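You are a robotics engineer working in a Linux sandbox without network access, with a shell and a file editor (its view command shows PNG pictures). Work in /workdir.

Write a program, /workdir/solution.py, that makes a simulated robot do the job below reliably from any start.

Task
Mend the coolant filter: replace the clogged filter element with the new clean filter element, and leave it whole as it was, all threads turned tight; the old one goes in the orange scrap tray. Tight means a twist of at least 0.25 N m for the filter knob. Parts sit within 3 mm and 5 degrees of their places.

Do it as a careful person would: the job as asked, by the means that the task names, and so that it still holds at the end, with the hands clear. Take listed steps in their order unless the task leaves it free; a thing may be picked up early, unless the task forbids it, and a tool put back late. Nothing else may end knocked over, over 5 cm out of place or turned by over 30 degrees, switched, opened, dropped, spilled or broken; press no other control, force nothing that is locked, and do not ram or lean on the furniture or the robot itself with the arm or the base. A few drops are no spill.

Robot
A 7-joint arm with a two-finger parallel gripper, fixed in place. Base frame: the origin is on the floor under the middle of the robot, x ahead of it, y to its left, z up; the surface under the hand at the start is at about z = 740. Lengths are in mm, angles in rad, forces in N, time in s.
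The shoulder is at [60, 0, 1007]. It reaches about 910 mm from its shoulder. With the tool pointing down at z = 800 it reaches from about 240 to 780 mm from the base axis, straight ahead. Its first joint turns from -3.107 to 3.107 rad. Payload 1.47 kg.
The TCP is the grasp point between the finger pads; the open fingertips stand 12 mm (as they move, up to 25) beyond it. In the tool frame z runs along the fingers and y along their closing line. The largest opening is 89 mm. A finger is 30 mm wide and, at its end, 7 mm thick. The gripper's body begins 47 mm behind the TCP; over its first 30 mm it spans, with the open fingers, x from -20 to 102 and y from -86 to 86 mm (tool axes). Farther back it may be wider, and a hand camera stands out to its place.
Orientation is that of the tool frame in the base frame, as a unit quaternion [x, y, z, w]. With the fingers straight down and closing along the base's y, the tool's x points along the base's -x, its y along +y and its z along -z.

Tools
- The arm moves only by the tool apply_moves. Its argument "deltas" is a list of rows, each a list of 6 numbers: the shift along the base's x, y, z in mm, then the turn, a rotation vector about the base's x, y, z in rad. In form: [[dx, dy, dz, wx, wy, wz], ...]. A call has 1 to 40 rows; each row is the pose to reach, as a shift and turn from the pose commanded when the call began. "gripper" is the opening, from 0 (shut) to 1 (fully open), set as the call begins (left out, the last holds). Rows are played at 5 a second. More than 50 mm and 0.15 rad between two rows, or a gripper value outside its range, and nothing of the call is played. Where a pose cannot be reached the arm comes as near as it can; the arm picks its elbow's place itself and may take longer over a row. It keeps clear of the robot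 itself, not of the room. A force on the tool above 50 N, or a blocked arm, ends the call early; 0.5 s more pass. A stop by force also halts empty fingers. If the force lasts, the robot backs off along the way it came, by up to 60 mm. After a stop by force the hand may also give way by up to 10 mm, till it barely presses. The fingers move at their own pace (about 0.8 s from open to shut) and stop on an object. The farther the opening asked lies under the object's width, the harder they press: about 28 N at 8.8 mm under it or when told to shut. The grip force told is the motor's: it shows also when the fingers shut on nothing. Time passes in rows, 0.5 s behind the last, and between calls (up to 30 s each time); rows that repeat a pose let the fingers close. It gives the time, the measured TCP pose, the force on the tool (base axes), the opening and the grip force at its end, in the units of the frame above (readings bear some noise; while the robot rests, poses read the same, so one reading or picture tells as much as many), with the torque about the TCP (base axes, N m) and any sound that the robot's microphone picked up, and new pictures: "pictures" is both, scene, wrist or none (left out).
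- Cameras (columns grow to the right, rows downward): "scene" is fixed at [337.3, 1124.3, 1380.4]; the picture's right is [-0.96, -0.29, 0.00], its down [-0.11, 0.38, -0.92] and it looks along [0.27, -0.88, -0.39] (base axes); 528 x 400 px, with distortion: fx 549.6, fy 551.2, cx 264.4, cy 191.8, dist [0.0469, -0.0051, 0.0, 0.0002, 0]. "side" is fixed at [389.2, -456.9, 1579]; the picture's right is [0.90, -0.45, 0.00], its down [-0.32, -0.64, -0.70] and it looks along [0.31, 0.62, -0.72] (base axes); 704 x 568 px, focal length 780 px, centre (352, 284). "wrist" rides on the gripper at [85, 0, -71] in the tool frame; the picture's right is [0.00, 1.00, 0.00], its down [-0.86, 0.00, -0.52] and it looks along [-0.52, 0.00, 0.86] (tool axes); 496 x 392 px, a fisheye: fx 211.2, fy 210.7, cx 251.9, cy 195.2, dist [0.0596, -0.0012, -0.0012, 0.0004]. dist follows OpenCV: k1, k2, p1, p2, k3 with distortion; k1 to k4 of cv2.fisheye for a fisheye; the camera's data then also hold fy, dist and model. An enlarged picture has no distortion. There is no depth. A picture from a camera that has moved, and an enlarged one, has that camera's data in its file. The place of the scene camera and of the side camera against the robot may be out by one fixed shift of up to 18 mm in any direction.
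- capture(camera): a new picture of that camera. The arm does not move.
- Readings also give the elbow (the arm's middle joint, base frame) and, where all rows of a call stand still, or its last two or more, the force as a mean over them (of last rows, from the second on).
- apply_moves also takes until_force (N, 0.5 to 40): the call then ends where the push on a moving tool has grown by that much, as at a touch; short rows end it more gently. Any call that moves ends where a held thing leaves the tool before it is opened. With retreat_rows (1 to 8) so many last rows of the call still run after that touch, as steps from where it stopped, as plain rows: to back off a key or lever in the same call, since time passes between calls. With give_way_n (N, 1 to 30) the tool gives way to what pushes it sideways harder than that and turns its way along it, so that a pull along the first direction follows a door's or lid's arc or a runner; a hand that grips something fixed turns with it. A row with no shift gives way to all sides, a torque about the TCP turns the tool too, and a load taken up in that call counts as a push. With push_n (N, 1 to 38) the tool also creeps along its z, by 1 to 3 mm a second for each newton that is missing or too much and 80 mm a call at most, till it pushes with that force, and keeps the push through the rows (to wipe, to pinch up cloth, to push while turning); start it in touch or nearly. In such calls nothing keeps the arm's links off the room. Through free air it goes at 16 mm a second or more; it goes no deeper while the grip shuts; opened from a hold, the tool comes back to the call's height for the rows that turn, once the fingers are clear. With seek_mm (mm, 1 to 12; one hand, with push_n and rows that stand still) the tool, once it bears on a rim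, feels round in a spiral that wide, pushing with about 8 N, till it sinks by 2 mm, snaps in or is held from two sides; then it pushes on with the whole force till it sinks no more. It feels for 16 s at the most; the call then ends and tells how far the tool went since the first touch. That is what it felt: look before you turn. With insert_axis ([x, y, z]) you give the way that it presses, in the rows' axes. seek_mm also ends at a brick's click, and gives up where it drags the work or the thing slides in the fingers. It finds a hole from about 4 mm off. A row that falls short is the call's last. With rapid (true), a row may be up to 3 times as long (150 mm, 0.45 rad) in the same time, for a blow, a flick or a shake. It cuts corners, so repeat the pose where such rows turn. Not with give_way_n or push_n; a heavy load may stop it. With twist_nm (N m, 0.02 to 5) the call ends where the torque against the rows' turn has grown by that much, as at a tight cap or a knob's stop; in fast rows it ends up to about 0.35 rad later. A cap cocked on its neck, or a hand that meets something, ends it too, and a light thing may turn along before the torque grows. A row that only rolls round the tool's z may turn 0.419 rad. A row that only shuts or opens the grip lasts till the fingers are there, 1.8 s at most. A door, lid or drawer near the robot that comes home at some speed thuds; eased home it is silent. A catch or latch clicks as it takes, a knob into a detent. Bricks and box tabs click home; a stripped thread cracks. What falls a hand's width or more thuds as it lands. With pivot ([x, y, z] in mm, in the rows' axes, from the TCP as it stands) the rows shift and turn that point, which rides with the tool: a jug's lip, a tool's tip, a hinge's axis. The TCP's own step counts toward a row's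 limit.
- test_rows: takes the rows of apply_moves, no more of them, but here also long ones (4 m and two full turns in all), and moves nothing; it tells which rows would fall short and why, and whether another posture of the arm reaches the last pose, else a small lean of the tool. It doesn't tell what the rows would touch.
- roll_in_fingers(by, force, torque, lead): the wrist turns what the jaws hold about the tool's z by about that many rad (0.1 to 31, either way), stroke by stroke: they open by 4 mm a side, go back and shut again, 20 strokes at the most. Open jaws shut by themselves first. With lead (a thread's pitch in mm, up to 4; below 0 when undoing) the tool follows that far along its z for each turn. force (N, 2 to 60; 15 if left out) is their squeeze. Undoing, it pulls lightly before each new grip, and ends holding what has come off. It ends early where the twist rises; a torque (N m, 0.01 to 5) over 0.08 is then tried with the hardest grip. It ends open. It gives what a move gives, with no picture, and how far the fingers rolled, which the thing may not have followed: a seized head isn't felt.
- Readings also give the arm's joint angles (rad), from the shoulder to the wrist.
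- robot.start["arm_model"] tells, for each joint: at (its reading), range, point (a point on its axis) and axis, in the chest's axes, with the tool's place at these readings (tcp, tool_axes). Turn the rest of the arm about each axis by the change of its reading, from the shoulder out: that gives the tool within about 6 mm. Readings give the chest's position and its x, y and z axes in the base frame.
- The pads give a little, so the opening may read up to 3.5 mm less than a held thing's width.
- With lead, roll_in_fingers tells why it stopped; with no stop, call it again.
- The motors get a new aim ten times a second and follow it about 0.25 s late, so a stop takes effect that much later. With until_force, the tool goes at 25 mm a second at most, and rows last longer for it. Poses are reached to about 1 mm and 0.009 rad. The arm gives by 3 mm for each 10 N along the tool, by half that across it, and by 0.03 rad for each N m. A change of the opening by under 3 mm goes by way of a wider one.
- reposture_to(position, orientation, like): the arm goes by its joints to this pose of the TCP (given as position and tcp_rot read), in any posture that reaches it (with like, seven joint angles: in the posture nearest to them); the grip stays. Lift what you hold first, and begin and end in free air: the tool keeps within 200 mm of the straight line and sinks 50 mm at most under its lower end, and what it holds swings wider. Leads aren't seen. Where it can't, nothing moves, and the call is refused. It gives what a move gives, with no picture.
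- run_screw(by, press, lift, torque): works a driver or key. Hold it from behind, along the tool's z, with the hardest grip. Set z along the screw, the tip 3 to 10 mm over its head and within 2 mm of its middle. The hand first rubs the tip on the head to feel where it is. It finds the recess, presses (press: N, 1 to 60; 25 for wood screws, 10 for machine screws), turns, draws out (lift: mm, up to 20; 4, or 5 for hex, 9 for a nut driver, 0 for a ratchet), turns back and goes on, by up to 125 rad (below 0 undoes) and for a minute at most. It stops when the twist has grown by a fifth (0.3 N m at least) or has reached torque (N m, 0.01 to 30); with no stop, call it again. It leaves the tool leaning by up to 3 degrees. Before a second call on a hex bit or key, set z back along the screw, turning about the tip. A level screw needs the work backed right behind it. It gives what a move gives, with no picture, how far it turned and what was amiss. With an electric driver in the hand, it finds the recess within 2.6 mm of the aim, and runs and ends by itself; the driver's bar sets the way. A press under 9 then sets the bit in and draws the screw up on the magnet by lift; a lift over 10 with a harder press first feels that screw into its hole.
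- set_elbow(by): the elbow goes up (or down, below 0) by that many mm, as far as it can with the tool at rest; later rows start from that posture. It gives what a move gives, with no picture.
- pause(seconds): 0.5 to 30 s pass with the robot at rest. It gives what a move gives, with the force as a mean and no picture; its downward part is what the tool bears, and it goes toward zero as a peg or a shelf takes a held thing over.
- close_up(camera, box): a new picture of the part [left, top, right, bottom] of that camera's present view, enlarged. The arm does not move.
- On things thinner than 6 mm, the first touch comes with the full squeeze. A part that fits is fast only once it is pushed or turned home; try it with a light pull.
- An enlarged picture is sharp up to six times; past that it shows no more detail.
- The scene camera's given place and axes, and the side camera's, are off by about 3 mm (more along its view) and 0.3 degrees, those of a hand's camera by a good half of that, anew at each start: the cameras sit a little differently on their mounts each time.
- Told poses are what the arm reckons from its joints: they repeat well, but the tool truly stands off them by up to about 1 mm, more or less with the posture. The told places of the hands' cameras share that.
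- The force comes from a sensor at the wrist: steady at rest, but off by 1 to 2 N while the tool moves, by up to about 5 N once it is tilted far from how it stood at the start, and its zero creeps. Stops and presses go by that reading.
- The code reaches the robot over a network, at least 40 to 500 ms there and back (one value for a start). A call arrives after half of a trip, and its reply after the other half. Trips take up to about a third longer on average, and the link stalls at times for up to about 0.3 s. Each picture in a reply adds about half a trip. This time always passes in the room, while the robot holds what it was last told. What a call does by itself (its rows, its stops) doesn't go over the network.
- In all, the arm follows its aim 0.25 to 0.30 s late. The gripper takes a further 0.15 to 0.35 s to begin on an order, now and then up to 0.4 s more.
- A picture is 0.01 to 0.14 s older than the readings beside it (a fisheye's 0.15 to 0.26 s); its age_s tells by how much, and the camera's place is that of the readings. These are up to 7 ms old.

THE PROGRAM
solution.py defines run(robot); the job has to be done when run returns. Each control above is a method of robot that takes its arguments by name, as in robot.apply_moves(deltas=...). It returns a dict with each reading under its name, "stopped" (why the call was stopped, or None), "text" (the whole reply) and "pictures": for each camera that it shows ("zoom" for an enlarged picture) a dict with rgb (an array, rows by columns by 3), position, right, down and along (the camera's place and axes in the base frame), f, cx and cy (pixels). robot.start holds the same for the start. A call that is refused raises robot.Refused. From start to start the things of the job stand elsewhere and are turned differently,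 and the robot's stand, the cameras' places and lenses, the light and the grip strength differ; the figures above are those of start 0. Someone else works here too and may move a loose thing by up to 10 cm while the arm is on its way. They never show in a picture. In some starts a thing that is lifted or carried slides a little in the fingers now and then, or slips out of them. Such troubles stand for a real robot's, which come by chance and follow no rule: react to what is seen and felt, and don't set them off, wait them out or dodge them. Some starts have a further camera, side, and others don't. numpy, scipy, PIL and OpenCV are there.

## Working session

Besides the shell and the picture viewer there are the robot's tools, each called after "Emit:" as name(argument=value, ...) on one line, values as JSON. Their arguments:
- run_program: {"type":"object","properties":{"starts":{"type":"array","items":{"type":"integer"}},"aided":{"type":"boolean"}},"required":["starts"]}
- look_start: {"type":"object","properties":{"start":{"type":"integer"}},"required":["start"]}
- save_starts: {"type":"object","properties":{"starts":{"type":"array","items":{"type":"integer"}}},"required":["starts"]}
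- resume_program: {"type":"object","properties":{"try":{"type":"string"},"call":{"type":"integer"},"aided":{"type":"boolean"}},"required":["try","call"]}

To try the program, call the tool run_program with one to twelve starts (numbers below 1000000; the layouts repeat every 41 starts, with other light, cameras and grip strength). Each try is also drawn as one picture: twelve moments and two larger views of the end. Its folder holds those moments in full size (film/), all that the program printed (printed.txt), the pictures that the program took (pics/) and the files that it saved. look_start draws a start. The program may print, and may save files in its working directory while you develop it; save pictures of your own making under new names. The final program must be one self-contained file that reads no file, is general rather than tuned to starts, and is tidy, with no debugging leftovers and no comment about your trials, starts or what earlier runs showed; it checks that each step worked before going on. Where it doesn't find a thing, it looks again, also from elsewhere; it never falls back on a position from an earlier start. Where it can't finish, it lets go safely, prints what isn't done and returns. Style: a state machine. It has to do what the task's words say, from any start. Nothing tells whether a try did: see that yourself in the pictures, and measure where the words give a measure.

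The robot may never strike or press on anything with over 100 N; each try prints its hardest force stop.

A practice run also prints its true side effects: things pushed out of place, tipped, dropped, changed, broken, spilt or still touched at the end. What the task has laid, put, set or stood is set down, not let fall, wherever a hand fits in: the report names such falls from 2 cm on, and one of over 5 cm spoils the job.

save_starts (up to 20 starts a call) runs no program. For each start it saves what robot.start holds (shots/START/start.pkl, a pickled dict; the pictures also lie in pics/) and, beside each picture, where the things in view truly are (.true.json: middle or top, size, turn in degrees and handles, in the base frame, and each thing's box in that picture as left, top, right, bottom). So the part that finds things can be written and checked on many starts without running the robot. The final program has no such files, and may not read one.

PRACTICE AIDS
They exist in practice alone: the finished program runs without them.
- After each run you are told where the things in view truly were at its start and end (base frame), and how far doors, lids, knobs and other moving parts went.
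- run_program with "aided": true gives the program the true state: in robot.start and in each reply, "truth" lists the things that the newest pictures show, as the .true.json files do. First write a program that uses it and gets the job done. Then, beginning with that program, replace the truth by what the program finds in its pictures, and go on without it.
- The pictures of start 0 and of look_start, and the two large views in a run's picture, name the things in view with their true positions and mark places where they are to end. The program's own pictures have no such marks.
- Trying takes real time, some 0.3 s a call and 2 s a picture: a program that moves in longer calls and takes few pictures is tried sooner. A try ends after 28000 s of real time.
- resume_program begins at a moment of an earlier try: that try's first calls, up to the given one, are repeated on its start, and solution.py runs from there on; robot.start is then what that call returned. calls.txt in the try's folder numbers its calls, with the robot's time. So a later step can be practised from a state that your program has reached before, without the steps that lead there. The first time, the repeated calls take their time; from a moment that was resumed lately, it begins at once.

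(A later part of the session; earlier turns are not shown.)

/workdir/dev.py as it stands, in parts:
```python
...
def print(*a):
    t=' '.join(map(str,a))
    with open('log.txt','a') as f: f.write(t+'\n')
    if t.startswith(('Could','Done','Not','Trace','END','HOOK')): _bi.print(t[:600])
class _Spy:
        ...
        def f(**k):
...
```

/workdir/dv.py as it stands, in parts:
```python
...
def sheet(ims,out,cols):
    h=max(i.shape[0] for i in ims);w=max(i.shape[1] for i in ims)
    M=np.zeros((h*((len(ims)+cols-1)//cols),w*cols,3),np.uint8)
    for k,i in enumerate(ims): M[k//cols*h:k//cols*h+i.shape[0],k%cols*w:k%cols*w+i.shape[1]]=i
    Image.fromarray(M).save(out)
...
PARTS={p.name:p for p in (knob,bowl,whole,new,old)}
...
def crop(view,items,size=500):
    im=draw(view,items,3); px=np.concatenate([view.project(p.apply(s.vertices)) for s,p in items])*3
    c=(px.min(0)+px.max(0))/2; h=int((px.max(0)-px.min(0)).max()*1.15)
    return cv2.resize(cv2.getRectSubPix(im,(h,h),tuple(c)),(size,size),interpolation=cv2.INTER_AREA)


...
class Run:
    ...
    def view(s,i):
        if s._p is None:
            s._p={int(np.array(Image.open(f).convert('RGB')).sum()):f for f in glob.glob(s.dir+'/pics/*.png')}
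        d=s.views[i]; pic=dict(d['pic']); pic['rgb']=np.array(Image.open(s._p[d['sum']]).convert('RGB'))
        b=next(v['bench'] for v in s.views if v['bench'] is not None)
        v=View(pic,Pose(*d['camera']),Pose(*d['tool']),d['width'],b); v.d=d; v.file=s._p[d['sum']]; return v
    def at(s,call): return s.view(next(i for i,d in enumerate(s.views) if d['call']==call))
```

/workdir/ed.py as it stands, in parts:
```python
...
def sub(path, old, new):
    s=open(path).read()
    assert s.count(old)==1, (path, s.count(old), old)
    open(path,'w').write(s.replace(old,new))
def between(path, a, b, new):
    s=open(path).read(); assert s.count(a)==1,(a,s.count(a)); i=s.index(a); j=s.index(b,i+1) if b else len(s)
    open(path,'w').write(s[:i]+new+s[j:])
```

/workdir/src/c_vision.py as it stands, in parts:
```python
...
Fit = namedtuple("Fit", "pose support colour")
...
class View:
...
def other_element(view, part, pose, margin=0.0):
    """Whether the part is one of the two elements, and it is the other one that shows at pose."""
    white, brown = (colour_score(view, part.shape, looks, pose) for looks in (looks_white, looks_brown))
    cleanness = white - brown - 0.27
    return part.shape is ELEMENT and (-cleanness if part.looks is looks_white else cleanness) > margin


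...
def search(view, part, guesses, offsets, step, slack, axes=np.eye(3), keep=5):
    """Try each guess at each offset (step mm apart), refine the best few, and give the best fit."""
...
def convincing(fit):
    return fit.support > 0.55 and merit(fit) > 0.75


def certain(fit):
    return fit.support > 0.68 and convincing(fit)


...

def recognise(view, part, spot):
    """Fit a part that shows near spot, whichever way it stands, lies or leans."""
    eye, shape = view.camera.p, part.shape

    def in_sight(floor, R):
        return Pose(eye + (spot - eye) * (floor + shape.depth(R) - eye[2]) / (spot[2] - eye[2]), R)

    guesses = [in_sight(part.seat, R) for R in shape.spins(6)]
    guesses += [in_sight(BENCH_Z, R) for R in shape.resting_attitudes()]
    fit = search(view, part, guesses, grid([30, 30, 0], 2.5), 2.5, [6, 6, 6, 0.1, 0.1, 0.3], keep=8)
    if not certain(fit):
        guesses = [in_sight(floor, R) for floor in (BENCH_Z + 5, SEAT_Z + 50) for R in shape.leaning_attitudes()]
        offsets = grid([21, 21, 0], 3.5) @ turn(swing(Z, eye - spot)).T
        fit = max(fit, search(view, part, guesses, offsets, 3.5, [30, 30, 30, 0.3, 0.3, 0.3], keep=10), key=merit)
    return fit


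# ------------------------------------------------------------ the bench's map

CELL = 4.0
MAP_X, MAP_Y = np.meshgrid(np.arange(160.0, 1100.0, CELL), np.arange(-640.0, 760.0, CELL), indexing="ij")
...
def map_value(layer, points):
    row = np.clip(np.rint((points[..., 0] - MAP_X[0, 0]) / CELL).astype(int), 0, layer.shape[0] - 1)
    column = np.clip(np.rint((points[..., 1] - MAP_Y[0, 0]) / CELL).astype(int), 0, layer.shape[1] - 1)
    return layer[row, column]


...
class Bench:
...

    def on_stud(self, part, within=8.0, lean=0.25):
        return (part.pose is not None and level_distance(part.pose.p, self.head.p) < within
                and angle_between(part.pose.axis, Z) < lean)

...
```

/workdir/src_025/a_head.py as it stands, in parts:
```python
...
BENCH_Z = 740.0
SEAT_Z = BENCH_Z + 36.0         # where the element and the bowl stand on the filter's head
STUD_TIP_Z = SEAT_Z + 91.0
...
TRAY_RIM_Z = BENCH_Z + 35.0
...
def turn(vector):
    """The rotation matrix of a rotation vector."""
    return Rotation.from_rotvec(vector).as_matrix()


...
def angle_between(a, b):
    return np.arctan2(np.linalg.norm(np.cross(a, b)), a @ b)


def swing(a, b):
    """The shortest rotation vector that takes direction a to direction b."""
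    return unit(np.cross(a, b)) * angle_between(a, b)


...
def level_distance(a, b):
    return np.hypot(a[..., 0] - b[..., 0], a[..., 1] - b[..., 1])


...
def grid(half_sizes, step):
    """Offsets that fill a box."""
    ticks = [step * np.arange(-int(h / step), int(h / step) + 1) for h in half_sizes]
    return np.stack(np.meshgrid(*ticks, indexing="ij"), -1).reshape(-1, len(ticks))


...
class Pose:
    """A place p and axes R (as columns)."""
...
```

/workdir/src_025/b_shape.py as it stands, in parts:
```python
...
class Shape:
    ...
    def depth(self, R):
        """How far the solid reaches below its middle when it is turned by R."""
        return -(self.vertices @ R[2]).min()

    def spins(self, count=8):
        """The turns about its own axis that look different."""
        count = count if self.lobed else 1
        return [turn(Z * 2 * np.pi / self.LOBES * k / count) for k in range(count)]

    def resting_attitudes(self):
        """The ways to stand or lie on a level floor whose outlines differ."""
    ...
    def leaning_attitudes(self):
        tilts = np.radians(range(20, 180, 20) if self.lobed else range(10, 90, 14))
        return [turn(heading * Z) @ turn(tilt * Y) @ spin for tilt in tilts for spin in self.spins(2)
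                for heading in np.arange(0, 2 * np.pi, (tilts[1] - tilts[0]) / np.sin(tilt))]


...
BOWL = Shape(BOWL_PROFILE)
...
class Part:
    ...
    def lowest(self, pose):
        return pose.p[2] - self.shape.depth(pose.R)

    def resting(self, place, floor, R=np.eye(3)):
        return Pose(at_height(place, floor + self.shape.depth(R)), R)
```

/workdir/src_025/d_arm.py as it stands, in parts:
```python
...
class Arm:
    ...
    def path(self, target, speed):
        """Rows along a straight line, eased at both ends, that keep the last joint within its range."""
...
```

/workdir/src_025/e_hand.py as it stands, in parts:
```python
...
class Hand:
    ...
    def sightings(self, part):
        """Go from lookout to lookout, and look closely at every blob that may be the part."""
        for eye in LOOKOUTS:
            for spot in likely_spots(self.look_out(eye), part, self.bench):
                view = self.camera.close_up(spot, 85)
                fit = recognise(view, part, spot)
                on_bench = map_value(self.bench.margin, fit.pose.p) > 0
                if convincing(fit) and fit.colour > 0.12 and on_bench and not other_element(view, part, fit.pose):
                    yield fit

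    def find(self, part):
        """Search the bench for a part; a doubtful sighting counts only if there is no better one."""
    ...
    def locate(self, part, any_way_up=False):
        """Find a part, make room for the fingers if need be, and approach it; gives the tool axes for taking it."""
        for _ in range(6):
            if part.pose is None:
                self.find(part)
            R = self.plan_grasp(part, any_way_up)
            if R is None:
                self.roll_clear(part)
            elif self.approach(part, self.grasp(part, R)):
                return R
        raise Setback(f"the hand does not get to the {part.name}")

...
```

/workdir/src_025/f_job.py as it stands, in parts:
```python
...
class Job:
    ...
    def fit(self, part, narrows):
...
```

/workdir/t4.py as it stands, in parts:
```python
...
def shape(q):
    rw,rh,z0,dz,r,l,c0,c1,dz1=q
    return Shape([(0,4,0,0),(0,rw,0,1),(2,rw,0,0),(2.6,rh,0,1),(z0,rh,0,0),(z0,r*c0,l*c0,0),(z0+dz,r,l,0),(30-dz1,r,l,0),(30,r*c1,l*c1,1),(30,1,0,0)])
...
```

```bash
cd /workdir && sed -n 72,113p runs/026_start180/log.txt | cut -c1-260; cat show.py; cat dv.py
```

```text
== REMOVE_BOWL t=265.0 call=66
   [67] t=267.2 5  p=[539.0, -19.8, 920.7] F=[0.0, 0.3, -0.4] M=[-0.04, 0.0, 0.0] w=61.2 g=0.1 q=[-0.4, 0.1, 0.3, 2.1, -0.0, 1.0, -1.4] el=[135.0, -10.0, 1295.0] q7=-1.403
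   [68] t=269.3 7 {'gripper': np.float64(0.88)} p=[680.2, -20.2, 919.8] F=[0.2, 0.3, -0.3] M=[-0.04, 0.03, 0.0] w=78.1 g=0.1 q=[-0.3, 0.6, 0.3, 1.4, -0.2, 1.2, -1.5] el=[258.0, -36.0, 1227.0] q7=-1.466
   [69] t=270.3 2 {'gripper': np.float64(0.88)} p=[679.5, -20.4, 907.9] F=[-0.2, 0.4, -0.1] M=[-0.05, -0.02, 0.0] w=78.1 g=0.1 q=[-0.3, 0.6, 0.3, 1.4, -0.2, 1.1, -1.5] el=[259.0, -36.0, 1225.0] q7=-1.464
  FIT [70] bowl n=1 p=[679.99 -19.93 817.15] ax=[ 0. -0.  1.] tilt=0.2 sup=0.84 col=0.82 intool=[ 0.76  0.17 90.6 ] lean=-0.3 err=[-0.01  0.07  0.15] ttilt=0 0.3s
  FIT [70] bowl n=1 p=[680.   -19.75 817.27] ax=[-0.  0. -1.] tilt=179.8 sup=0.62 col=0.99 intool=[ 0.94  0.18 90.48] lean=179.7 err=[-0.    0.25  0.27] ttilt=0 0.2s
   [71] t=272.0 2  p=[680.2, -20.1, 893.5] F=[0.2, 0.4, -0.4] M=[-0.07, 0.02, 0.0] w=78.1 g=0.1 q=[-0.3, 0.6, 0.3, 1.5, -0.2, 1.1, -1.5] el=[263.0, -38.0, 1221.0] q7=-1.464
   [72] t=275.3 13 {'until_force': 6} p=[680.2, -19.9, 848.0] F=[0.0, 0.4, -0.3] M=[-0.06, 0.0, 0.0] w=78.1 g=0.1 q=[-0.3, 0.6, 0.3, 1.5, -0.2, 1.0, -1.5] el=[273.0, -40.0, 1211.0] q7=-1.454
  FIT [73] bowl n=1 p=[679.97 -20.69 817.32] ax=[ 0.   -0.01  1.  ] tilt=0.3 sup=0.76 col=0.83 intool=[-0.4   0.1  30.57] lean=-0.2 err=[-0.03 -0.69  0.32] ttilt=0 0.3s
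  FIT [73] bowl n=1 p=[679.96 -20.44 817.44] ax=[ 0.    0.01 -1.  ] tilt=179.5 sup=0.64 col=0.93 intool=[-0.15  0.08 30.46] lean=179.6 err=[-0.04 -0.44  0.44] ttilt=0 0.2s
   [74] t=277.5 2 {'gripper': 0.47} p=[680.4, -19.9, 848.3] F=[0.3, 0.5, -0.5] M=[-0.07, 0.01, 0.01] w=56.2 g=28.1 q=[-0.3, 0.6, 0.3, 1.5, -0.2, 1.0, -1.5] el=[273.0, -40.0, 1211.0] q7=-1.454
   [75] t=281.8 18 {'until_force': 18} p=[680.1, -19.9, 932.2] F=[0.1, 0.4, -1.7] M=[-0.06, 0.0, 0.01] w=56.2 g=28.3 q=[-0.3, 0.6, 0.3, 1.4, -0.2, 1.2, -1.5] el=[257.0, -35.0, 1228.0] q7=-1.473
   [76] t=283.2 2 {'gripper': 0.7} p=[680.2, -19.9, 932.3] F=[-0.1, 0.5, -0.3] M=[-0.07, -0.02, 0.0] w=62.3 g=0.0 q=[-0.3, 0.6, 0.3, 1.4, -0.2, 1.2, -1.5] el=[257.0, -35.0, 1228.0] q7=-1.473
   [77] t=284.9 pause {'seconds': 1} p=[680.1, -19.9, 932.2] F=[0.0, 0.6, -0.3] M=[-0.09, -0.01, 0.0] w=62.3 g=0.0 q=[-0.3, 0.6, 0.3, 1.4, -0.2, 1.2, -1.5] el=[257.0, -35.0, 1228.0] q7=-1.473
HOOK dropped bowl foot [ 0.13 -0.23 -6.62]
   [78] t=286.4 2 {'gripper': np.float64(0.47)} p=[680.1, -19.9, 932.2] F=[0.0, 0.5, -0.2] M=[-0.08, -0.01, 0.0] w=42.5 g=0.0 q=[-0.3, 0.6, 0.3, 1.4, -0.2, 1.2, -1.5] el=[257.0, -35.0, 1228.0] q7=-1.473
Could not lift off the bowl: the bowl slipped out of the fingers
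== RECOVER t=286.4 call=78
   [79] t=287.6 3  p=[680.1, -19.9, 932.2] F=[0.1, 0.5, -0.3] M=[-0.08, 0.01, 0.01] w=42.5 g=0.1 q=[-0.3, 0.6, 0.3, 1.4, -0.2, 1.2, -1.5] el=[257.0, -35.0, 1228.0] q7=-1.473
   [80] t=289.1 2 {'gripper': 0.81} p=[680.1, -19.9, 932.2] F=[0.0, 0.5, -0.3] M=[-0.07, -0.01, 0.0] w=72.4 g=0.1 q=[-0.3, 0.6, 0.3, 1.4, -0.2, 1.2, -1.5] el=[257.0, -35.0, 1228.0] q7=-1.473
   [81] t=290.1 2 {'until_force': 15} p=[680.1, -19.9, 932.2] F=[0.2, 0.4, -0.4] M=[-0.05, 0.03, 0.0] w=72.4 g=0.1 q=[-0.3, 0.6, 0.3, 1.4, -0.2, 1.2, -1.5] el=[257.0, -35.0, 1228.0] q7=-1.473
== REMOVE_BOWL t=290.1 call=81
   [82] t=294.0 16 {'gripper': 1.0} p=[453.1, 37.0, 1145.5] F=[-0.5, 1.1, -0.9] M=[-0.15, -0.13, -0.08] w=88.9 g=0.0 q=[-0.3, -0.7, 0.3, 2.3, 0.3, 1.0, -0.3] el=[-84.0, 67.0, 1259.0] q7=-0.264
   [83] t=295.0 2 {'gripper': 1.0} p=[453.2, 37.0, 1145.5] F=[-0.5, 0.9, -0.7] M=[-0.12, -0.12, -0.07] w=88.9 g=0.0 q=[-0.3, -0.7, 0.3, 2.3, 0.3, 1.0, -0.3] el=[-84.0, 67.0, 1259.0] q7=-0.264
  TRAY (array([556., 200., 744.]), 50) ([556.0, 201.0, 744.0], -128.0)
  FIT [85] bowl n=25 p=[717.06 -22.87 767.19] ax=[-0.08  1.   -0.03] tilt=91.8 sup=0.23 col=0.75 intool=[ 23.01  83.16 456.72] lean=178.7 err=[ 37.06  -2.87 -61.81] ttilt=6 0.6s
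  FIT [85] bowl n=206 p=[713.43 -28.62 790.16] ax=[-0.43  0.08  0.9 ] tilt=26.0 sup=0.45 col=0.66 intool=[ 31.41  88.59 434.95] lean=6.2 err=[ 33.43  -8.62 -38.84] ttilt=6 1.4s
  FIT [86] bowl n=25 p=[675.57 -21.18 827.28] ax=[-0.   -0.01  1.  ] tilt=0.7 sup=0.44 col=0.92 intool=[ 19.17  77.71 383.98] lean=31.3 err=[-4.43 -1.18 -1.72] ttilt=6 0.7s
  FIT [86] bowl n=206 p=[701.67 -27.37 812.59] ax=[-0.42  0.07  0.9 ] tilt=25.4 sup=0.43 col=0.82 intool=[ 33.2   86.3  409.77] lean=6.7 err=[ 21.67  -7.37 -16.41] ttilt=6 1.4s
  FIT [87] bowl n=25 p=[581.52 195.87 768.16] ax=[-0.78  0.62 -0.03] tilt=91.7 sup=0.21 col=0.00 intool=[ -73.9  -147.34  395.9 ] lean=-60.9 err=[-98.48 215.87 -60.84] ttilt=6 0.5s
  FIT [87] bowl n=206 p=[554.75 187.63 877.53] ax=[-0.82  0.4   0.4 ] tilt=66.4 sup=0.38 col=0.00 intool=[ -40.39 -141.4   288.25] lean=-31.4 err=[-125.25  207.63   48.53] ttilt=6 1.1s
  FIT [88] bowl n=25 p=[971.9   60.73 781.07] ax=[ 0. -0.  1.] tilt=0.3 sup=0.31 col=0.52 intool=[253.64  23.89 580.9 ] lean=31.6 err=[291.9   80.73 -47.93] ttilt=6 0.6s
  FIT [88] bowl n=206 p=[940.    60.55 782.74] ax=[-0.61 -0.01  0.79] tilt=37.9 sup=0.31 col=0.82 intool=[227.38  21.08 562.94] lean=-6.4 err=[260.    80.55 -46.26] ttilt=6 1.1s
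  FIT [89] bowl n=25 p=[542.6  155.59 767.55] ax=[-0.78  0.62 -0.02] tilt=90.9 sup=0.41 col=0.00 intool=[-110.57 -110.89  374.36] lean=-59.8 err=[-137.4   175.59  -61.45] ttilt=6 0.6s
  FIT [89] bowl n=206 p=[511.43 178.56 775.22] ax=[-0.78  0.59  0.19] tilt=78.9 sup=0.41 col=0.00 intool=[-131.21 -136.68  352.73] lean=-43.6 err=[-168.57  198.56  -53.78] ttilt=6 1.4s
  FIT [90] bowl n=25 p=[588.04 209.68 770.95] ax=[-0.79  0.61 -0.02] tilt=91.2 sup=0.37 col=0.00 intool=[ -65.77 -160.47  397.55] lean=-60.2 err=[-91.96 229.68 -58.05] ttilt=6 0.6s
  FIT [90] bowl n=206 p=[532.12 192.39 867.53] ax=[0.64 0.66 0.39] tilt=67.2 sup=0.37 col=0.00 intool=[ -64.44 -148.29  285.28] lean=92.4 err=[-147.88  212.39   38.53] ttilt=6 1.5s
  FIT [91] bowl n=25 p=[232.6  378.33 770.63] ax=[0.02 1.   0.03] tilt=88.2 sup=0.17 col=0.00 intool=[-354.33 -361.76  221.48] lean=104.5 err=[-447.4   398.33  -58.37] ttilt=6 0.6s
  FIT [91] bowl n=206 p=[250.29 386.89 808.21] ax=[0.19 0.89 0.4 ] tilt=66.1 sup=0.29 col=0.00 intool=[-319.04 -368.53  198.96] lean=65.4 err=[-429.71  406.89  -20.79] ttilt=6 1.3s
  FIT [92] bowl n=25 p=[934.69 -52.92 769.54] ax=[ 0.    1.   -0.06] tilt=93.4 sup=0.53 col=0.19 intool=[206.78 133.52 566.11] lean=151.9 err=[254.69 -32.92 -59.46] ttilt=6 0.6s
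  FIT [92] bowl n=206 p=[853.87 -73.39 871.57] ax=[-0.24 -0.96  0.17] tilt=80.3 sup=0.70 col=0.16 intool=[189.53 146.55 436.14] lean=-31.6 err=[173.87 -53.39  42.57] ttilt=6 1.5s
== SCRAP_ELEMENT t=295.0 call=92
# show.py run out call call ... : the fits drawn on the pictures of these calls
import sys; from dv import *
r=Run(sys.argv[1]); ims=[]
for c in map(int,sys.argv[3:]):
    c=min((d["call"] for d in r.views),key=lambda k:abs(k-c)); v=r.at(c); fs=[f for f in r.fits if f['call']==c]
    fs=sorted(fs,key=lambda f:-f['sup']-.4*f['col'])[:1]
    im=draw(v,[(PARTS[f['part']].shape,Pose(f['p'],f['R'])) for f in fs],2)
    k=560/im.shape[1]; im=cv2.resize(im,None,fx=k,fy=k,interpolation=cv2.INTER_AREA)
    cv2.putText(im,f"{c} "+' '.join(f"{f['part']} {f['sup']:.2f} {f['col']:.2f}" for f in fs),(4,16),0,0.55,(255,255,0),1); ims.append(im)
sheet(ims,sys.argv[2],min(3,len(ims)))
import json,glob,numpy as np,cv2
from PIL import Image
src=''.join(open(f).read() for f in sorted(glob.glob('/workdir/src/[a-c]_*.py')))
exec(src)
def campose(d): return Pose(d['position'],Rotation.from_matrix(np.array([d['right'],d['down'],d['along']]).T).as_matrix())
MOUNT=Pose([85.2,0.2,-70.1],Rotation.from_matrix(np.array([[0,1,0],[-0.8553,0,-0.5181],[-0.5181,0,0.8553]]).T).as_matrix())
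def load(png,width=89,corr=None):
    d=json.load(open(png[:-4]+'.json')); d['rgb']=np.array(Image.open(png).convert('RGB'))
    c=campose(d); tool=c@MOUNT.inverse()
    return View(d,c if corr is None else c@corr,tool,width,np.array([165,135,100.]))
def draw(view,items,S=2):
    im=cv2.resize((255*(view.rgb/255)**0.7).astype(np.uint8),None,fx=S,fy=S,interpolation=cv2.INTER_CUBIC)
    for shape,pose in items:
        _,px,_=view.lines(shape,pose)
        for u in px: cv2.circle(im,tuple(np.rint(((u+0.5)*S-0.5)*16).astype(int)),22,(0,255,0),-1,cv2.LINE_AA,4)
    return im
def sheet(ims,out,cols):
    h=max(i.shape[0] for i in ims);w=max(i.shape[1] for i in ims)
    M=np.zeros((h*((len(ims)+cols-1)//cols),w*cols,3),np.uint8)
    for k,i in enumerate(ims): M[k//cols*h:k//cols*h+i.shape[0],k%cols*w:k%cols*w+i.shape[1]]=i
    Image.fromarray(M).save(out)
knob=Part('knob',KNOB,looks_black,858,-3); bowl=Part('bowl',BOWL,looks_blue,mouth=(21,26.2)); whole=Part('filter',BOWL_UNDER_KNOB,looks_blue); new=Part('clean element',ELEMENT,looks_white,mouth=(8.7,11)); old=Part('clogged element',ELEMENT,looks_brown)
PARTS={p.name:p for p in (knob,bowl,whole,new,old)}
np.set_printoptions(precision=2,suppress=True,linewidth=200)
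def crop(view,items,size=500):
    im=draw(view,items,3); px=np.concatenate([view.project(p.apply(s.vertices)) for s,p in items])*3
    c=(px.min(0)+px.max(0))/2; h=int((px.max(0)-px.min(0)).max()*1.15)
    return cv2.resize(cv2.getRectSubPix(im,(h,h),tuple(c)),(size,size),interpolation=cv2.INTER_AREA)


import pickle,os
class Run:
    def __init__(s,n):
        s.dir=sorted(glob.glob('/workdir/runs/'+(n if isinstance(n,str) else '%03d_*'%n)))[0]; s.views,s.fits=pickle.load(open(s.dir+'/log.pkl','rb')); s._p=None
    def view(s,i):
        if s._p is None:
            s._p={int(np.array(Image.open(f).convert('RGB')).sum()):f for f in glob.glob(s.dir+'/pics/*.png')}
        d=s.views[i]; pic=dict(d['pic']); pic['rgb']=np.array(Image.open(s._p[d['sum']]).convert('RGB'))
        b=next(v['bench'] for v in s.views if v['bench'] is not None)
        v=View(pic,Pose(*d['camera']),Pose(*d['tool']),d['width'],b); v.d=d; v.file=s._p[d['sum']]; return v
    def at(s,call): return s.view(next(i for i,d in enumerate(s.views) if d['call']==call))
```

```bash
cd /workdir && python3 show.py 026_start180 v/a.png 84 85 86 92
```

```text
(no output)
```

View /workdir/v/a.png

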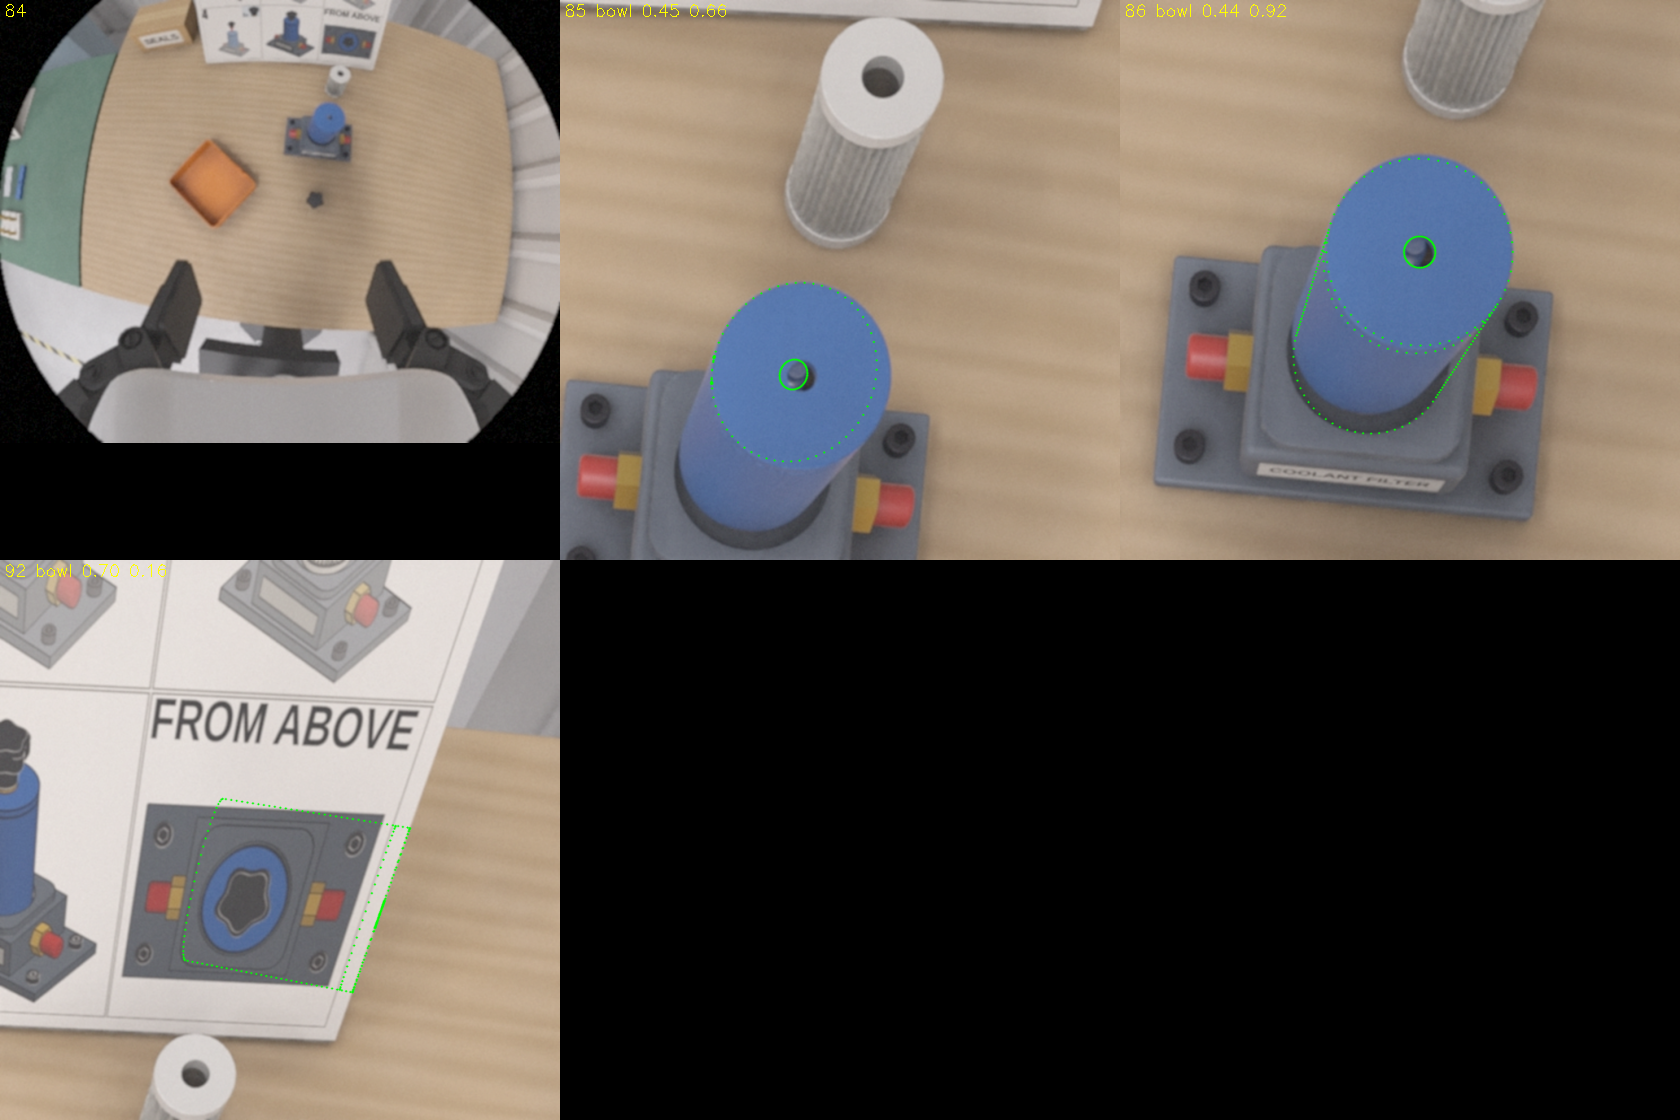

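```bash
cd /workdir && rm -rf src_026 && cp -r src src_026 && cat ed.py && cat > /tmp/e.py <<'EOF'
import sys; sys.path.insert(0,'/workdir')
from ed import *
sub(C,'''        guesses = [in_sight(floor, R) for floor in (BENCH_Z + 5, SEAT_Z + 50) for R in shape.leaning_attitudes()]
''','''        guesses = [in_sight(BENCH_Z + rise, R) for rise in (5, 45, 85) for R in shape.leaning_attitudes()]
''')
sub(C,'''    def on_stud(self, part, within=8.0, lean=0.25):''','''    def can_bear(self, part, pose):
        """Whether the bench, the tray or the filter is there to bear a part at pose."""
        on_filter = self.head is None or level_distance(pose.p, self.head.p) < 70
        return map_value(self.margin, pose.p) > 0 and (on_filter or part.lowest(pose) < TRAY_RIM_Z + 15)

    def on_stud(self, part, within=8.0, lean=0.25):''')
sub(E,'''                on_bench = map_value(self.bench.margin, fit.pose.p) > 0
                if convincing(fit) and fit.colour > 0.12 and on_bench and not other_element(view, part, fit.pose):
''','''                possible = self.bench.can_bear(part, fit.pose)
                if convincing(fit) and fit.colour > 0.12 and possible and not other_element(view, part, fit.pose):
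''')
sub(F,'''                if part.pose is None:
                    hand.find(part)
                if level_distance''','''                if part.pose is None:
                    hand.locate(part)
                if level_distance''')
EOF
python3 /tmp/e.py && cat > t25.py <<'EOF'
from dv import *
import time
r=Run('026_start180')
for c,spot in ((85,[713,-28,781]),(86,[680,-20,817])):
    v=r.at(c); t=time.time(); f=recognise(v,bowl,np.array(spot,float)); print(c,f.pose.p,f.pose.axis,f.support,f.colour,time.time()-t)
EOF
python3 t25.py
```

```text
import os; os.chdir('/workdir')
A,B,C,D,E,F=('src/'+n+'.py' for n in ('a_head','b_shape','c_vision','d_arm','e_hand','f_job'))
def sub(path, old, new):
    s=open(path).read()
    assert s.count(old)==1, (path, s.count(old), old)
    open(path,'w').write(s.replace(old,new))
def between(path, a, b, new):
    s=open(path).read(); assert s.count(a)==1,(a,s.count(a)); i=s.index(a); j=s.index(b,i+1) if b else len(s)
    open(path,'w').write(s[:i]+new+s[j:])
85 [695.43 -25.39 828.45] [-0.44  0.07  0.9 ] 0.4876620110764689 0.8273880812029044 2.695140838623047
86 [701.36 -26.77 814.92] [-0.44  0.06  0.9 ] 0.4915179892055173 0.8284255919357141 2.128598213195801
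```

```bash
cd /workdir && cat > t25.py <<'EOF'
from dv import *
import time
r=Run('026_start180'); ims=[]
for c,spot in ((85,[713,-28,781]),(86,[680,-20,817])):
    v=r.at(c); print(v.d['truth']['filter bowl'])
    gs=[Pose([680,-20,829],turn(h*Z)@turn(t*Y)) for t in (0.05,0.1,0.15) for h in np.arange(0,6.28,0.5)]
    f=search(v,bowl,gs,grid([6,6,6],2),2,[6,6,6,.1,.1,.3]); print(c,f.pose.p,f.pose.axis,f.support,f.colour); ims.append(crop(v,[(BOWL,f.pose)]))
    f=recognise(v,bowl,np.array(spot,float)); ims.append(crop(v,[(BOWL,f.pose)]))
sheet(ims,'v/a.png',4)
EOF
python3 t25.py
```

```text
{'name': 'filter bowl', 'centre': [680.0, -20.0, 829.0], 'size': [56.0, 56.0, 82.0], 'yaw': -90.0, 'tilt': 6, 'foot_top_z': [784.0, 873.0]}
85 [678.89 -20.46 828.43] [-0.1  -0.03  0.99] 0.839874616466282 0.9977383285760879
{'name': 'filter bowl', 'centre': [680.0, -20.0, 829.0], 'size': [56.0, 56.0, 82.0], 'yaw': -90.0, 'tilt': 6, 'foot_top_z': [784.0, 873.0]}
86 [678.78 -20.44 828.63] [-0.1  -0.03  0.99] 0.8388290121152335 1.0
```

View /workdir/v/a.png

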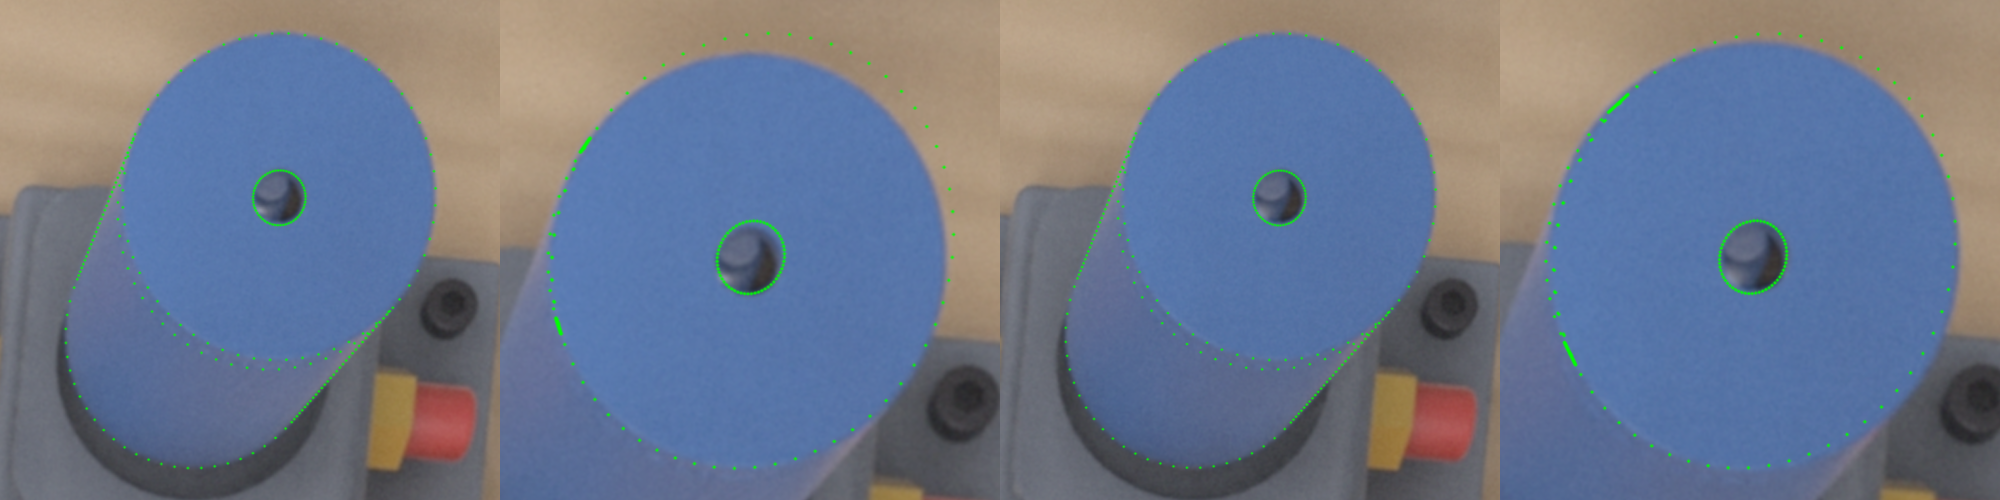

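```bash
cd /workdir && cat > /tmp/e.py <<'EOF'
import sys; sys.path.insert(0,'/workdir')
from ed import *
between(C,'def recognise(view, part, spot):','\n\n# ------------------------------------------------------------ the bench','''def recognise(view, part, spot, head):
    """Fit a part that shows near spot, whether it stands, lies, hangs on the stud of the head, or leans."""
    eye, shape = view.camera.p, part.shape
    slack = np.array([6, 6, 6, 0.1, 0.1, 0.3])

    def in_sight(floor, R):
        return Pose(eye + (spot - eye) * (floor + shape.depth(R) - eye[2]) / (spot[2] - eye[2]), R)

    guesses = [in_sight(part.seat, R) for R in shape.spins(6)]
    guesses += [in_sight(BENCH_Z, R) for R in shape.resting_attitudes()]
    fit = search(view, part, guesses, grid([30, 30, 0], 2.5), 2.5, slack, keep=8)
    if not certain(fit) and head is not None and level_distance(spot, head.p) < 60:
        rise = (STUD_TIP_Z - part.seat) / 2
        guesses = [part.resting(head.p, part.seat + rise, turn(lean) @ spin)
                   for lean in grid([0.15, 0.15, 0], 0.07) for spin in shape.spins(4)]
        fit = max(fit, search(view, part, guesses, grid([6, 6, rise + 4], 2), 2, slack, keep=8), key=merit)
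    if not certain(fit):
        guesses = [in_sight(floor, R) for floor in (BENCH_Z + 5, SEAT_Z + 50) for R in shape.leaning_attitudes()]
        offsets = grid([21, 21, 0], 3.5) @ turn(swing(Z, eye - spot)).T
        fit = max(fit, search(view, part, guesses, offsets, 3.5, [30, 30, 30, 0.3, 0.3, 0.3], keep=10), key=merit)
    return fit
''')
sub(E,'recognise(view, part, spot)','recognise(view, part, spot, self.bench.head)')
EOF
python3 /tmp/e.py && cat > t25.py <<'EOF'
from dv import *
import time
r=Run('026_start180'); ims=[]
for c,spot in ((85,[713,-28,781]),(86,[680,-20,817])):
    v=r.at(c)
    for P in (bowl,knob,new,old):
        t=time.time(); f=recognise(v,P,np.array(spot,float),Pose([680,-20,740])); print(c,P.name,f.pose.p,f.pose.axis,round(f.support,2),round(f.colour,2),round(time.time()-t,1))
EOF
python3 t25.py; grep -n "def recognise" -B3 -A28 src/c_vision.py | tail -8
```

```text
85 bowl [678.7  -20.38 828.94] [-0.1  -0.03  0.99] 0.83 1.0 1.5
85 knob [639.46 -42.18 873.52] [-0.03 -0.02  1.  ] 0.23 0.53 3.3
85 clean element [701.03 -12.83 763.8 ] [-0.03  1.   -0.05] 0.33 0.15 2.4
85 clogged element [653.62  -8.5  858.69] [-0.37  0.06  0.93] 0.33 0.0 2.5
86 bowl [678.77 -20.46 828.63] [-0.1  -0.03  0.99] 0.84 1.0 1.4
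86 knob [625.52 -42.56 871.37] [ 0.03 -0.01  1.  ] 0.28 0.53 3.3
86 clean element [640.3    3.78 853.57] [ 0.94 -0.01  0.35] 0.47 0.53 2.7
86 clogged element [648.42  -1.14 845.67] [ 0.98 -0.06  0.18] 0.39 0.01 3.0
245-
246-
247-# ------------------------------------------------------------ the bench's map
248-
249-CELL = 4.0
250-MAP_X, MAP_Y = np.meshgrid(np.arange(160.0, 1100.0, CELL), np.arange(-640.0, 760.0, CELL), indexing="ij")
251-
252-
```

```bash
cd /workdir && cat > t26.py <<'EOF'
from dv import *
import re
tp=fp=0
for d in sorted(glob.glob('runs/02[0-6]_*')):
    try: r=Run(d[5:])
    except Exception as e: continue
    m=re.search(r'HEAD \[ *([-\d.]+) +([-\d.]+)',open(d+'/log.txt').read())
    if not m: continue
    head=np.array([float(m[1]),float(m[2]),740])
    for f in r.fits:
        v=r.views[f['view']]
        if v['camera'][0][2]<1140: continue
        fit=Fit(Pose(f['p'],f['R']),f['sup'],f['col']); P=PARTS[f['part']]
        if not(convincing(fit) and fit.colour>0.12) or not f['truth']: continue
        eye=v['camera'][0]; t=np.array(f['truth']['centre'])
        lateral=angle_between(t-eye,fit.pose.p-eye)*np.linalg.norm(t-eye)
        ok=level_distance(fit.pose.p,head)<70 or P.lowest(fit.pose)<TRAY_RIM_Z+15
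        if not ok or lateral>25: print(d[5:],f['call'],f['part'],'TRUE' if lateral<25 else 'false','kept' if ok else 'rejected',fit.pose.p,t,round(fit.support,2),round(fit.colour,2))
        else: tp+=1
print(tp)
EOF
python3 t26.py | awk '{print}' | cut -c1-170 | tail -80
```

```text
025_start167 1214 knob false kept [662.19 -26.35 736.94] [562.  22. 755.] 0.6 0.73
025_start167 1216 knob false kept [211.69 -87.86 788.63] [562.  22. 755.] 0.59 0.59
025_start167 1223 knob false kept [676.49 593.86 777.83] [562.  22. 755.] 0.59 0.71
025_start167 1225 knob false kept [1026.61  318.3   755.04] [562.  22. 755.] 0.56 0.7
025_start167 1225 knob false rejected [953.29 219.72 829.5 ] [562.  22. 755.] 0.74 0.71
025_start167 1231 knob false kept [ 661.68 -532.71  770.21] [562.  22. 755.] 0.56 0.59
025_start167 1238 knob false kept [585.51  42.07 778.74] [562.  22. 755.] 0.67 0.47
025_start167 1240 knob false kept [658.73 602.88 774.83] [562.  22. 755.] 0.65 0.87
025_start167 1247 knob false kept [588.49  -1.17 769.6 ] [562.  22. 755.] 0.59 0.67
025_start167 1250 knob false kept [ 882.71 -257.97  756.67] [562.  22. 755.] 0.57 0.87
025_start167 1250 knob false kept [ 866.55 -240.39  768.84] [562.  22. 755.] 0.58 0.86
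025_start167 1251 knob false kept [694.18  86.88 755.65] [562.  22. 755.] 0.58 0.46
025_start167 1266 knob false kept [660.96 -26.41 740.92] [562.  22. 755.] 0.59 0.81
025_start167 1267 knob false kept [211.63 -88.1  788.13] [562.  22. 755.] 0.61 0.57
025_start167 1273 knob false kept [645.85 595.08 778.91] [562.  22. 755.] 0.62 0.85
025_start167 1275 knob false kept [574.83 590.04 781.14] [562.  22. 755.] 0.62 0.86
025_start167 1277 knob false kept [1025.56  317.54  753.54] [562.  22. 755.] 0.56 0.72
025_start167 1277 knob false rejected [953.16 225.34 830.43] [562.  22. 755.] 0.72 0.74
025_start167 1290 knob false kept [585.74  41.69 778.47] [562.  22. 755.] 0.62 0.44
025_start167 1292 knob false rejected [627.44 442.72 862.02] [562.  22. 755.] 0.63 0.87
025_start167 1299 knob false kept [593.93   8.72 757.43] [562.  22. 755.] 0.56 0.49
025_start167 1299 knob false kept [584.91  23.7  778.08] [562.  22. 755.] 0.65 0.49
025_start167 1314 knob false kept [655.86 -23.6  762.64] [562.  22. 755.] 0.55 0.76
025_start167 1322 knob false kept [589.53 591.69 778.94] [562.  22. 755.] 0.62 0.71
025_start167 1323 knob false kept [681.43 593.31 778.31] [562.  22. 755.] 0.62 0.78
025_start167 1348 knob false kept [584.68  25.48 779.57] [562.  22. 755.] 0.65 0.42
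025_start167 1349 knob false kept [ 884.79 -257.46  756.9 ] [562.  22. 755.] 0.61 0.8
025_start167 1349 knob false kept [ 866.6  -237.71  768.58] [562.  22. 755.] 0.61 0.81
025_start167 1352 knob false kept [659.3   95.21 755.81] [562.  22. 755.] 0.61 0.75
025_start167 1361 knob false kept [659.55 -25.35 744.61] [562.  22. 755.] 0.56 0.74
025_start167 1361 knob false kept [661.13 -26.   738.75] [562.  22. 755.] 0.63 0.77
025_start167 1369 knob false kept [590.59 591.93 780.49] [562.  22. 755.] 0.65 0.86
025_start167 1371 knob false kept [562.17 591.62 780.55] [562.  22. 755.] 0.63 0.88
025_start167 1372 knob false rejected [957.22 285.54 861.52] [562.  22. 755.] 0.6 0.96
025_start167 1385 knob false kept [661.1  597.18 776.65] [562.  22. 755.] 0.67 0.79
025_start167 1394 knob false rejected [560.16  43.69 833.62] [562.  22. 755.] 0.56 0.73
025_start167 1396 knob false kept [ 879.35 -251.57  756.77] [562.  22. 755.] 0.56 0.79
025_start167 1396 knob false kept [ 869.67 -241.05  764.92] [562.  22. 755.] 0.59 0.82
025_start167 1398 knob false kept [693.47  90.84 755.44] [562.  22. 755.] 0.64 0.47
025_start167 1398 knob false kept [636.18  88.21 785.61] [562.  22. 755.] 0.57 0.47
025_start167 1408 knob false kept [644.79 -24.15 778.72] [562.  22. 755.] 0.63 0.72
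025_start167 1414 knob false kept [586.7  592.82 777.55] [562.  22. 755.] 0.62 0.58
025_start167 1415 knob false kept [681.6  591.27 779.02] [562.  22. 755.] 0.65 0.77
025_start167 1416 knob false kept [648.93 -32.29 760.59] [562.  22. 755.] 0.56 0.66
025_start167 1419 knob false kept [1024.88  314.63  754.23] [562.  22. 755.] 0.57 0.69
025_start167 1419 knob false rejected [929.69 192.79 855.09] [562.  22. 755.] 0.65 0.67
025_start167 1423 knob false kept [602.76  93.27 751.09] [562.  22. 755.] 0.55 0.94
025_start167 1432 knob false rejected [608.23 446.04 860.93] [562.  22. 755.] 0.63 0.84
025_start167 1434 knob false kept [598.04 -33.66 766.39] [562.  22. 755.] 0.57 0.61
025_start167 1441 knob false kept [584.94  28.02 778.05] [562.  22. 755.] 0.67 0.42
025_start167 1443 knob false kept [692.23  88.11 757.83] [562.  22. 755.] 0.64 0.41
025_start171 139 clean element false kept [622.31 186.35 766.78] [444.  64. 775.] 0.58 0.6
025_start171 141 clean element false kept [ 639.91 -465.43  759.47] [444.  64. 775.] 0.56 0.7
025_start171 149 clean element false kept [734.55 255.4  789.05] [444.  64. 775.] 0.55 0.67
025_start173 221 knob false kept [568.71 312.21 758.2 ] [692. -17. 755.] 0.6 0.85
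025_start173 221 knob false kept [568.85 317.44 746.37] [692. -17. 755.] 0.6 0.83
025_start173 223 knob false rejected [623.02  69.52 842.14] [692. -17. 755.] 0.57 0.72
025_start175 193 clean element false kept [897.17 560.71 763.57] [629. 130. 811.] 0.57 0.67
025_start175 193 clean element false kept [887.02 545.25 791.01] [629. 130. 811.] 0.59 0.97
025_start175 213 clean element false kept [ 827.35 -476.22  761.6 ] [629. 130. 811.] 0.7 0.91
025_start175 223 clean element false kept [895.23 564.92 765.57] [629. 130. 811.] 0.57 0.65
025_start175 223 clean element false kept [892.54 564.9  782.99] [629. 130. 811.] 0.61 0.99
025_start175 228 clean element false kept [638.01  62.58 770.83] [629. 130. 811.] 0.57 0.59
025_start175 238 clean element false kept [622.31 183.78 754.45] [629. 130. 811.] 0.59 0.6
025_start175 238 clean element false kept [637.44 184.2  768.22] [629. 130. 811.] 0.61 0.56
025_start175 239 clean element false kept [ 829.76 -478.82  760.94] [629. 130. 811.] 0.72 0.94
025_start175 241 clean element false kept [ 702.95 -475.31  762.39] [629. 130. 811.] 0.56 0.91
025_start179 71 knob false kept [ 760.57 -118.87  777.59] [630. 131. 879.] 0.55 0.57
025_start179 72 knob false kept [603.76  68.4  754.66] [630. 131. 879.] 0.57 0.55
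025_start179 186 clean element false kept [621.44 185.73 763.  ] [630. 129. 811.] 0.58 0.62
025_start179 188 clean element false kept [ 826.35 -476.38  762.33] [630. 129. 811.] 0.61 0.9
025_start179 203 clean element false rejected [756.21 235.72 844.26] [630. 129. 811.] 0.55 0.82
025_start179 235 clean element false kept [ 828.1  -472.54  762.48] [630. 129. 811.] 0.72 0.93
025_start179 251 clean element false kept [ 757.42 -122.36  802.51] [630. 129. 811.] 0.58 0.69
025_start179 282 clean element false kept [ 826.11 -476.53  762.63] [630. 129. 811.] 0.7 0.93
026_start165 261 bowl false kept [966.54 -19.03 798.16] [701. 119. 865.] 0.68 0.31
026_start170 111 bowl false kept [621.35 145.78 859.55] [612. 100. 864.] 0.62 0.37
026_start176 273 knob false kept [625.74 184.2  754.51] [713.  22. 873.] 0.55 0.72
026_start180 92 bowl false rejected [853.87 -73.39 871.57] [680. -20. 829.] 0.7 0.16
665
```

```bash
cd /workdir && python3 t26.py | grep TRUE; grep -n "==\|HOOK\|Could" runs/025_start175/log.txt | head -60; grep -n "FIT \[\(18[0-9]\|19[0-9]\)\]" runs/025_start175/log.txt | cut -c1-220
```

```text
1:== SURVEY t=0 call=0
12:== MEASURE t=14.6 call=10
29:== REMOVE_KNOB t=47.3 call=25
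63:HOOK dropped knob foot [-37.5   -2.57  19.41]
65:Could not unscrew the knob and set it aside: a move was stopped: None
66:== RECOVER t=305.9 call=59
70:== REMOVE_KNOB t=310.6 call=62
81:== REMOVE_BOWL t=337.2 call=72
95:HOOK dropped bowl foot [-0.04  0.08 13.21]
97:Could not lift off the bowl: the bowl slipped out of the fingers
98:== RECOVER t=364.6 call=84
102:== REMOVE_BOWL t=369.5 call=87
175:== SCRAP_ELEMENT t=472.5 call=139
199:== FIT_ELEMENT t=516.3 call=162
224:HOOK dropped clean element foot [  0.    0.  -12.8]
226:Could not fit the clean element: the clean element slipped out of the fingers
227:== RECOVER t=557.2 call=183
231:== FIT_ELEMENT t=562.3 call=186
273:Could not fit the clean element: the clean element is out of reach
274:== RECOVER t=617.5 call=213
277:== FIT_ELEMENT t=628.4 call=215
325:== FIT_BOWL t=690.2 call=245
358:== START_KNOB t=742.5 call=271
429:== SCREW_KNOB t=893.4 call=341
449:== TRY_KNOB t=1045.2 call=360
473:== INSPECT t=1081.0 call=383
235:  FIT [190] clean element n=25 p=[602.78  88.94 764.28] ax=[ 0.02  1.   -0.03] tilt=92.0 sup=0.44 col=0.79 intool=[-66.76 -38.97 405.73] lean=137.7 err=[-26.22 -41.06 -46.72] ttilt=0 0.6s
236:  FIT [190] clean element n=206 p=[599.6   72.76 855.68] ax=[ 0.98 -0.    0.19] tilt=79.2 sup=0.48 col=0.80 intool=[-23.34 -23.14 325.19] lean=110.4 err=[-29.4  -57.24  44.68] ttilt=0 1.2s
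237:  FIT [191] clean element n=25 p=[741.64 283.37 767.67] ax=[-0.04  1.   -0.02] tilt=91.3 sup=0.40 col=0.54 intool=[  68.98 -219.31  484.16] lean=145.0 err=[112.64 153.37 -43.33] ttilt=0 0.6s
238:  FIT [191] clean element n=206 p=[740.42 293.98 782.27] ax=[-0.48  0.82  0.29] tilt=72.9 sup=0.39 col=0.67 intool=[  76.38 -229.98  471.58] lean=-22.7 err=[111.42 163.98 -28.73] ttilt=0 1.2s
239:  FIT [192] clean element n=25 p=[199.69 219.15 758.67] ax=[0.02 1.   0.01] tilt=89.6 sup=0.28 col=0.53 intool=[-402.01 -206.95  208.6 ] lean=117.9 err=[-429.31   89.15  -52.33] ttilt=0 0.8s
240:  FIT [192] clean element n=206 p=[263.03 190.88 859.98] ax=[-0.21 -0.97  0.14] tilt=81.7 sup=0.18 col=0.61 intool=[-297.83 -172.74  153.36] lean=-33.2 err=[-365.97   60.88   48.98] ttilt=0 1.7s
241:  FIT [193] clean element n=25 p=[897.17 560.71 763.57] ax=[-0.    1.   -0.04] tilt=92.1 sup=0.57 col=0.67 intool=[ 221.76 -480.6   581.67] lean=143.0 err=[268.17 430.71 -47.43] ttilt=0 0.7s
242:  FIT [193] clean element n=206 p=[887.02 545.25 791.01] ax=[-0.44  0.8   0.41] tilt=65.8 sup=0.59 col=0.97 intool=[ 226.11 -466.17  552.22] lean=-10.1 err=[258.02 415.25 -19.99] ttilt=0 1.3s
243:  FIT [194] clean element n=25 p=[199.27 676.37 763.85] ax=[-0.95  0.31  0.04] tilt=87.6 sup=0.35 col=0.59 intool=[-362.44 -662.13  226.42] lean=-56.1 err=[-429.73  546.37  -47.15] ttilt=0 0.6s
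244:  FIT [194] clean element n=206 p=[247.72 554.61 859.84] ax=[-0.94  0.25  0.24] tilt=76.0 sup=0.37 col=0.59 intool=[-281.31 -536.28  163.43] lean=-43.8 err=[-381.28  424.61   48.84] ttilt=0 1.5s
245:  FIT [195] clean element n=25 p=[192.26 640.13 764.12] ax=[0.02 1.   0.02] tilt=88.7 sup=0.21 col=0.57 intool=[-371.21 -626.71  220.8 ] lean=109.7 err=[-436.74  510.13  -46.88] ttilt=0 0.5s
246:  FIT [195] clean element n=206 p=[259.4  508.6  886.47] ax=[-0.95  0.14  0.29] tilt=73.4 sup=0.17 col=0.53 intool=[-261.29 -489.36  144.47] lean=-41.6 err=[-369.6   378.6    75.47] ttilt=0 1.4s
250:  FIT [199] clean element n=25 p=[638.54  74.1  756.61] ax=[ 1.   -0.01  0.02] tilt=89.0 sup=0.59 col=0.27 intool=[-170.22 -239.27  246.75] lean=120.4 err=[  9.54 -55.9  -54.39] ttilt=0 0.7s
251:  FIT [199] clean element n=206 p=[623.7   23.09 862.43] ax=[ 0.99 -0.03  0.13] tilt=82.4 sup=0.43 col=0.78 intool=[-114.52 -186.31  156.68] lean=113.6 err=[  -5.3  -106.91   51.43] ttilt=0 1.8s
```

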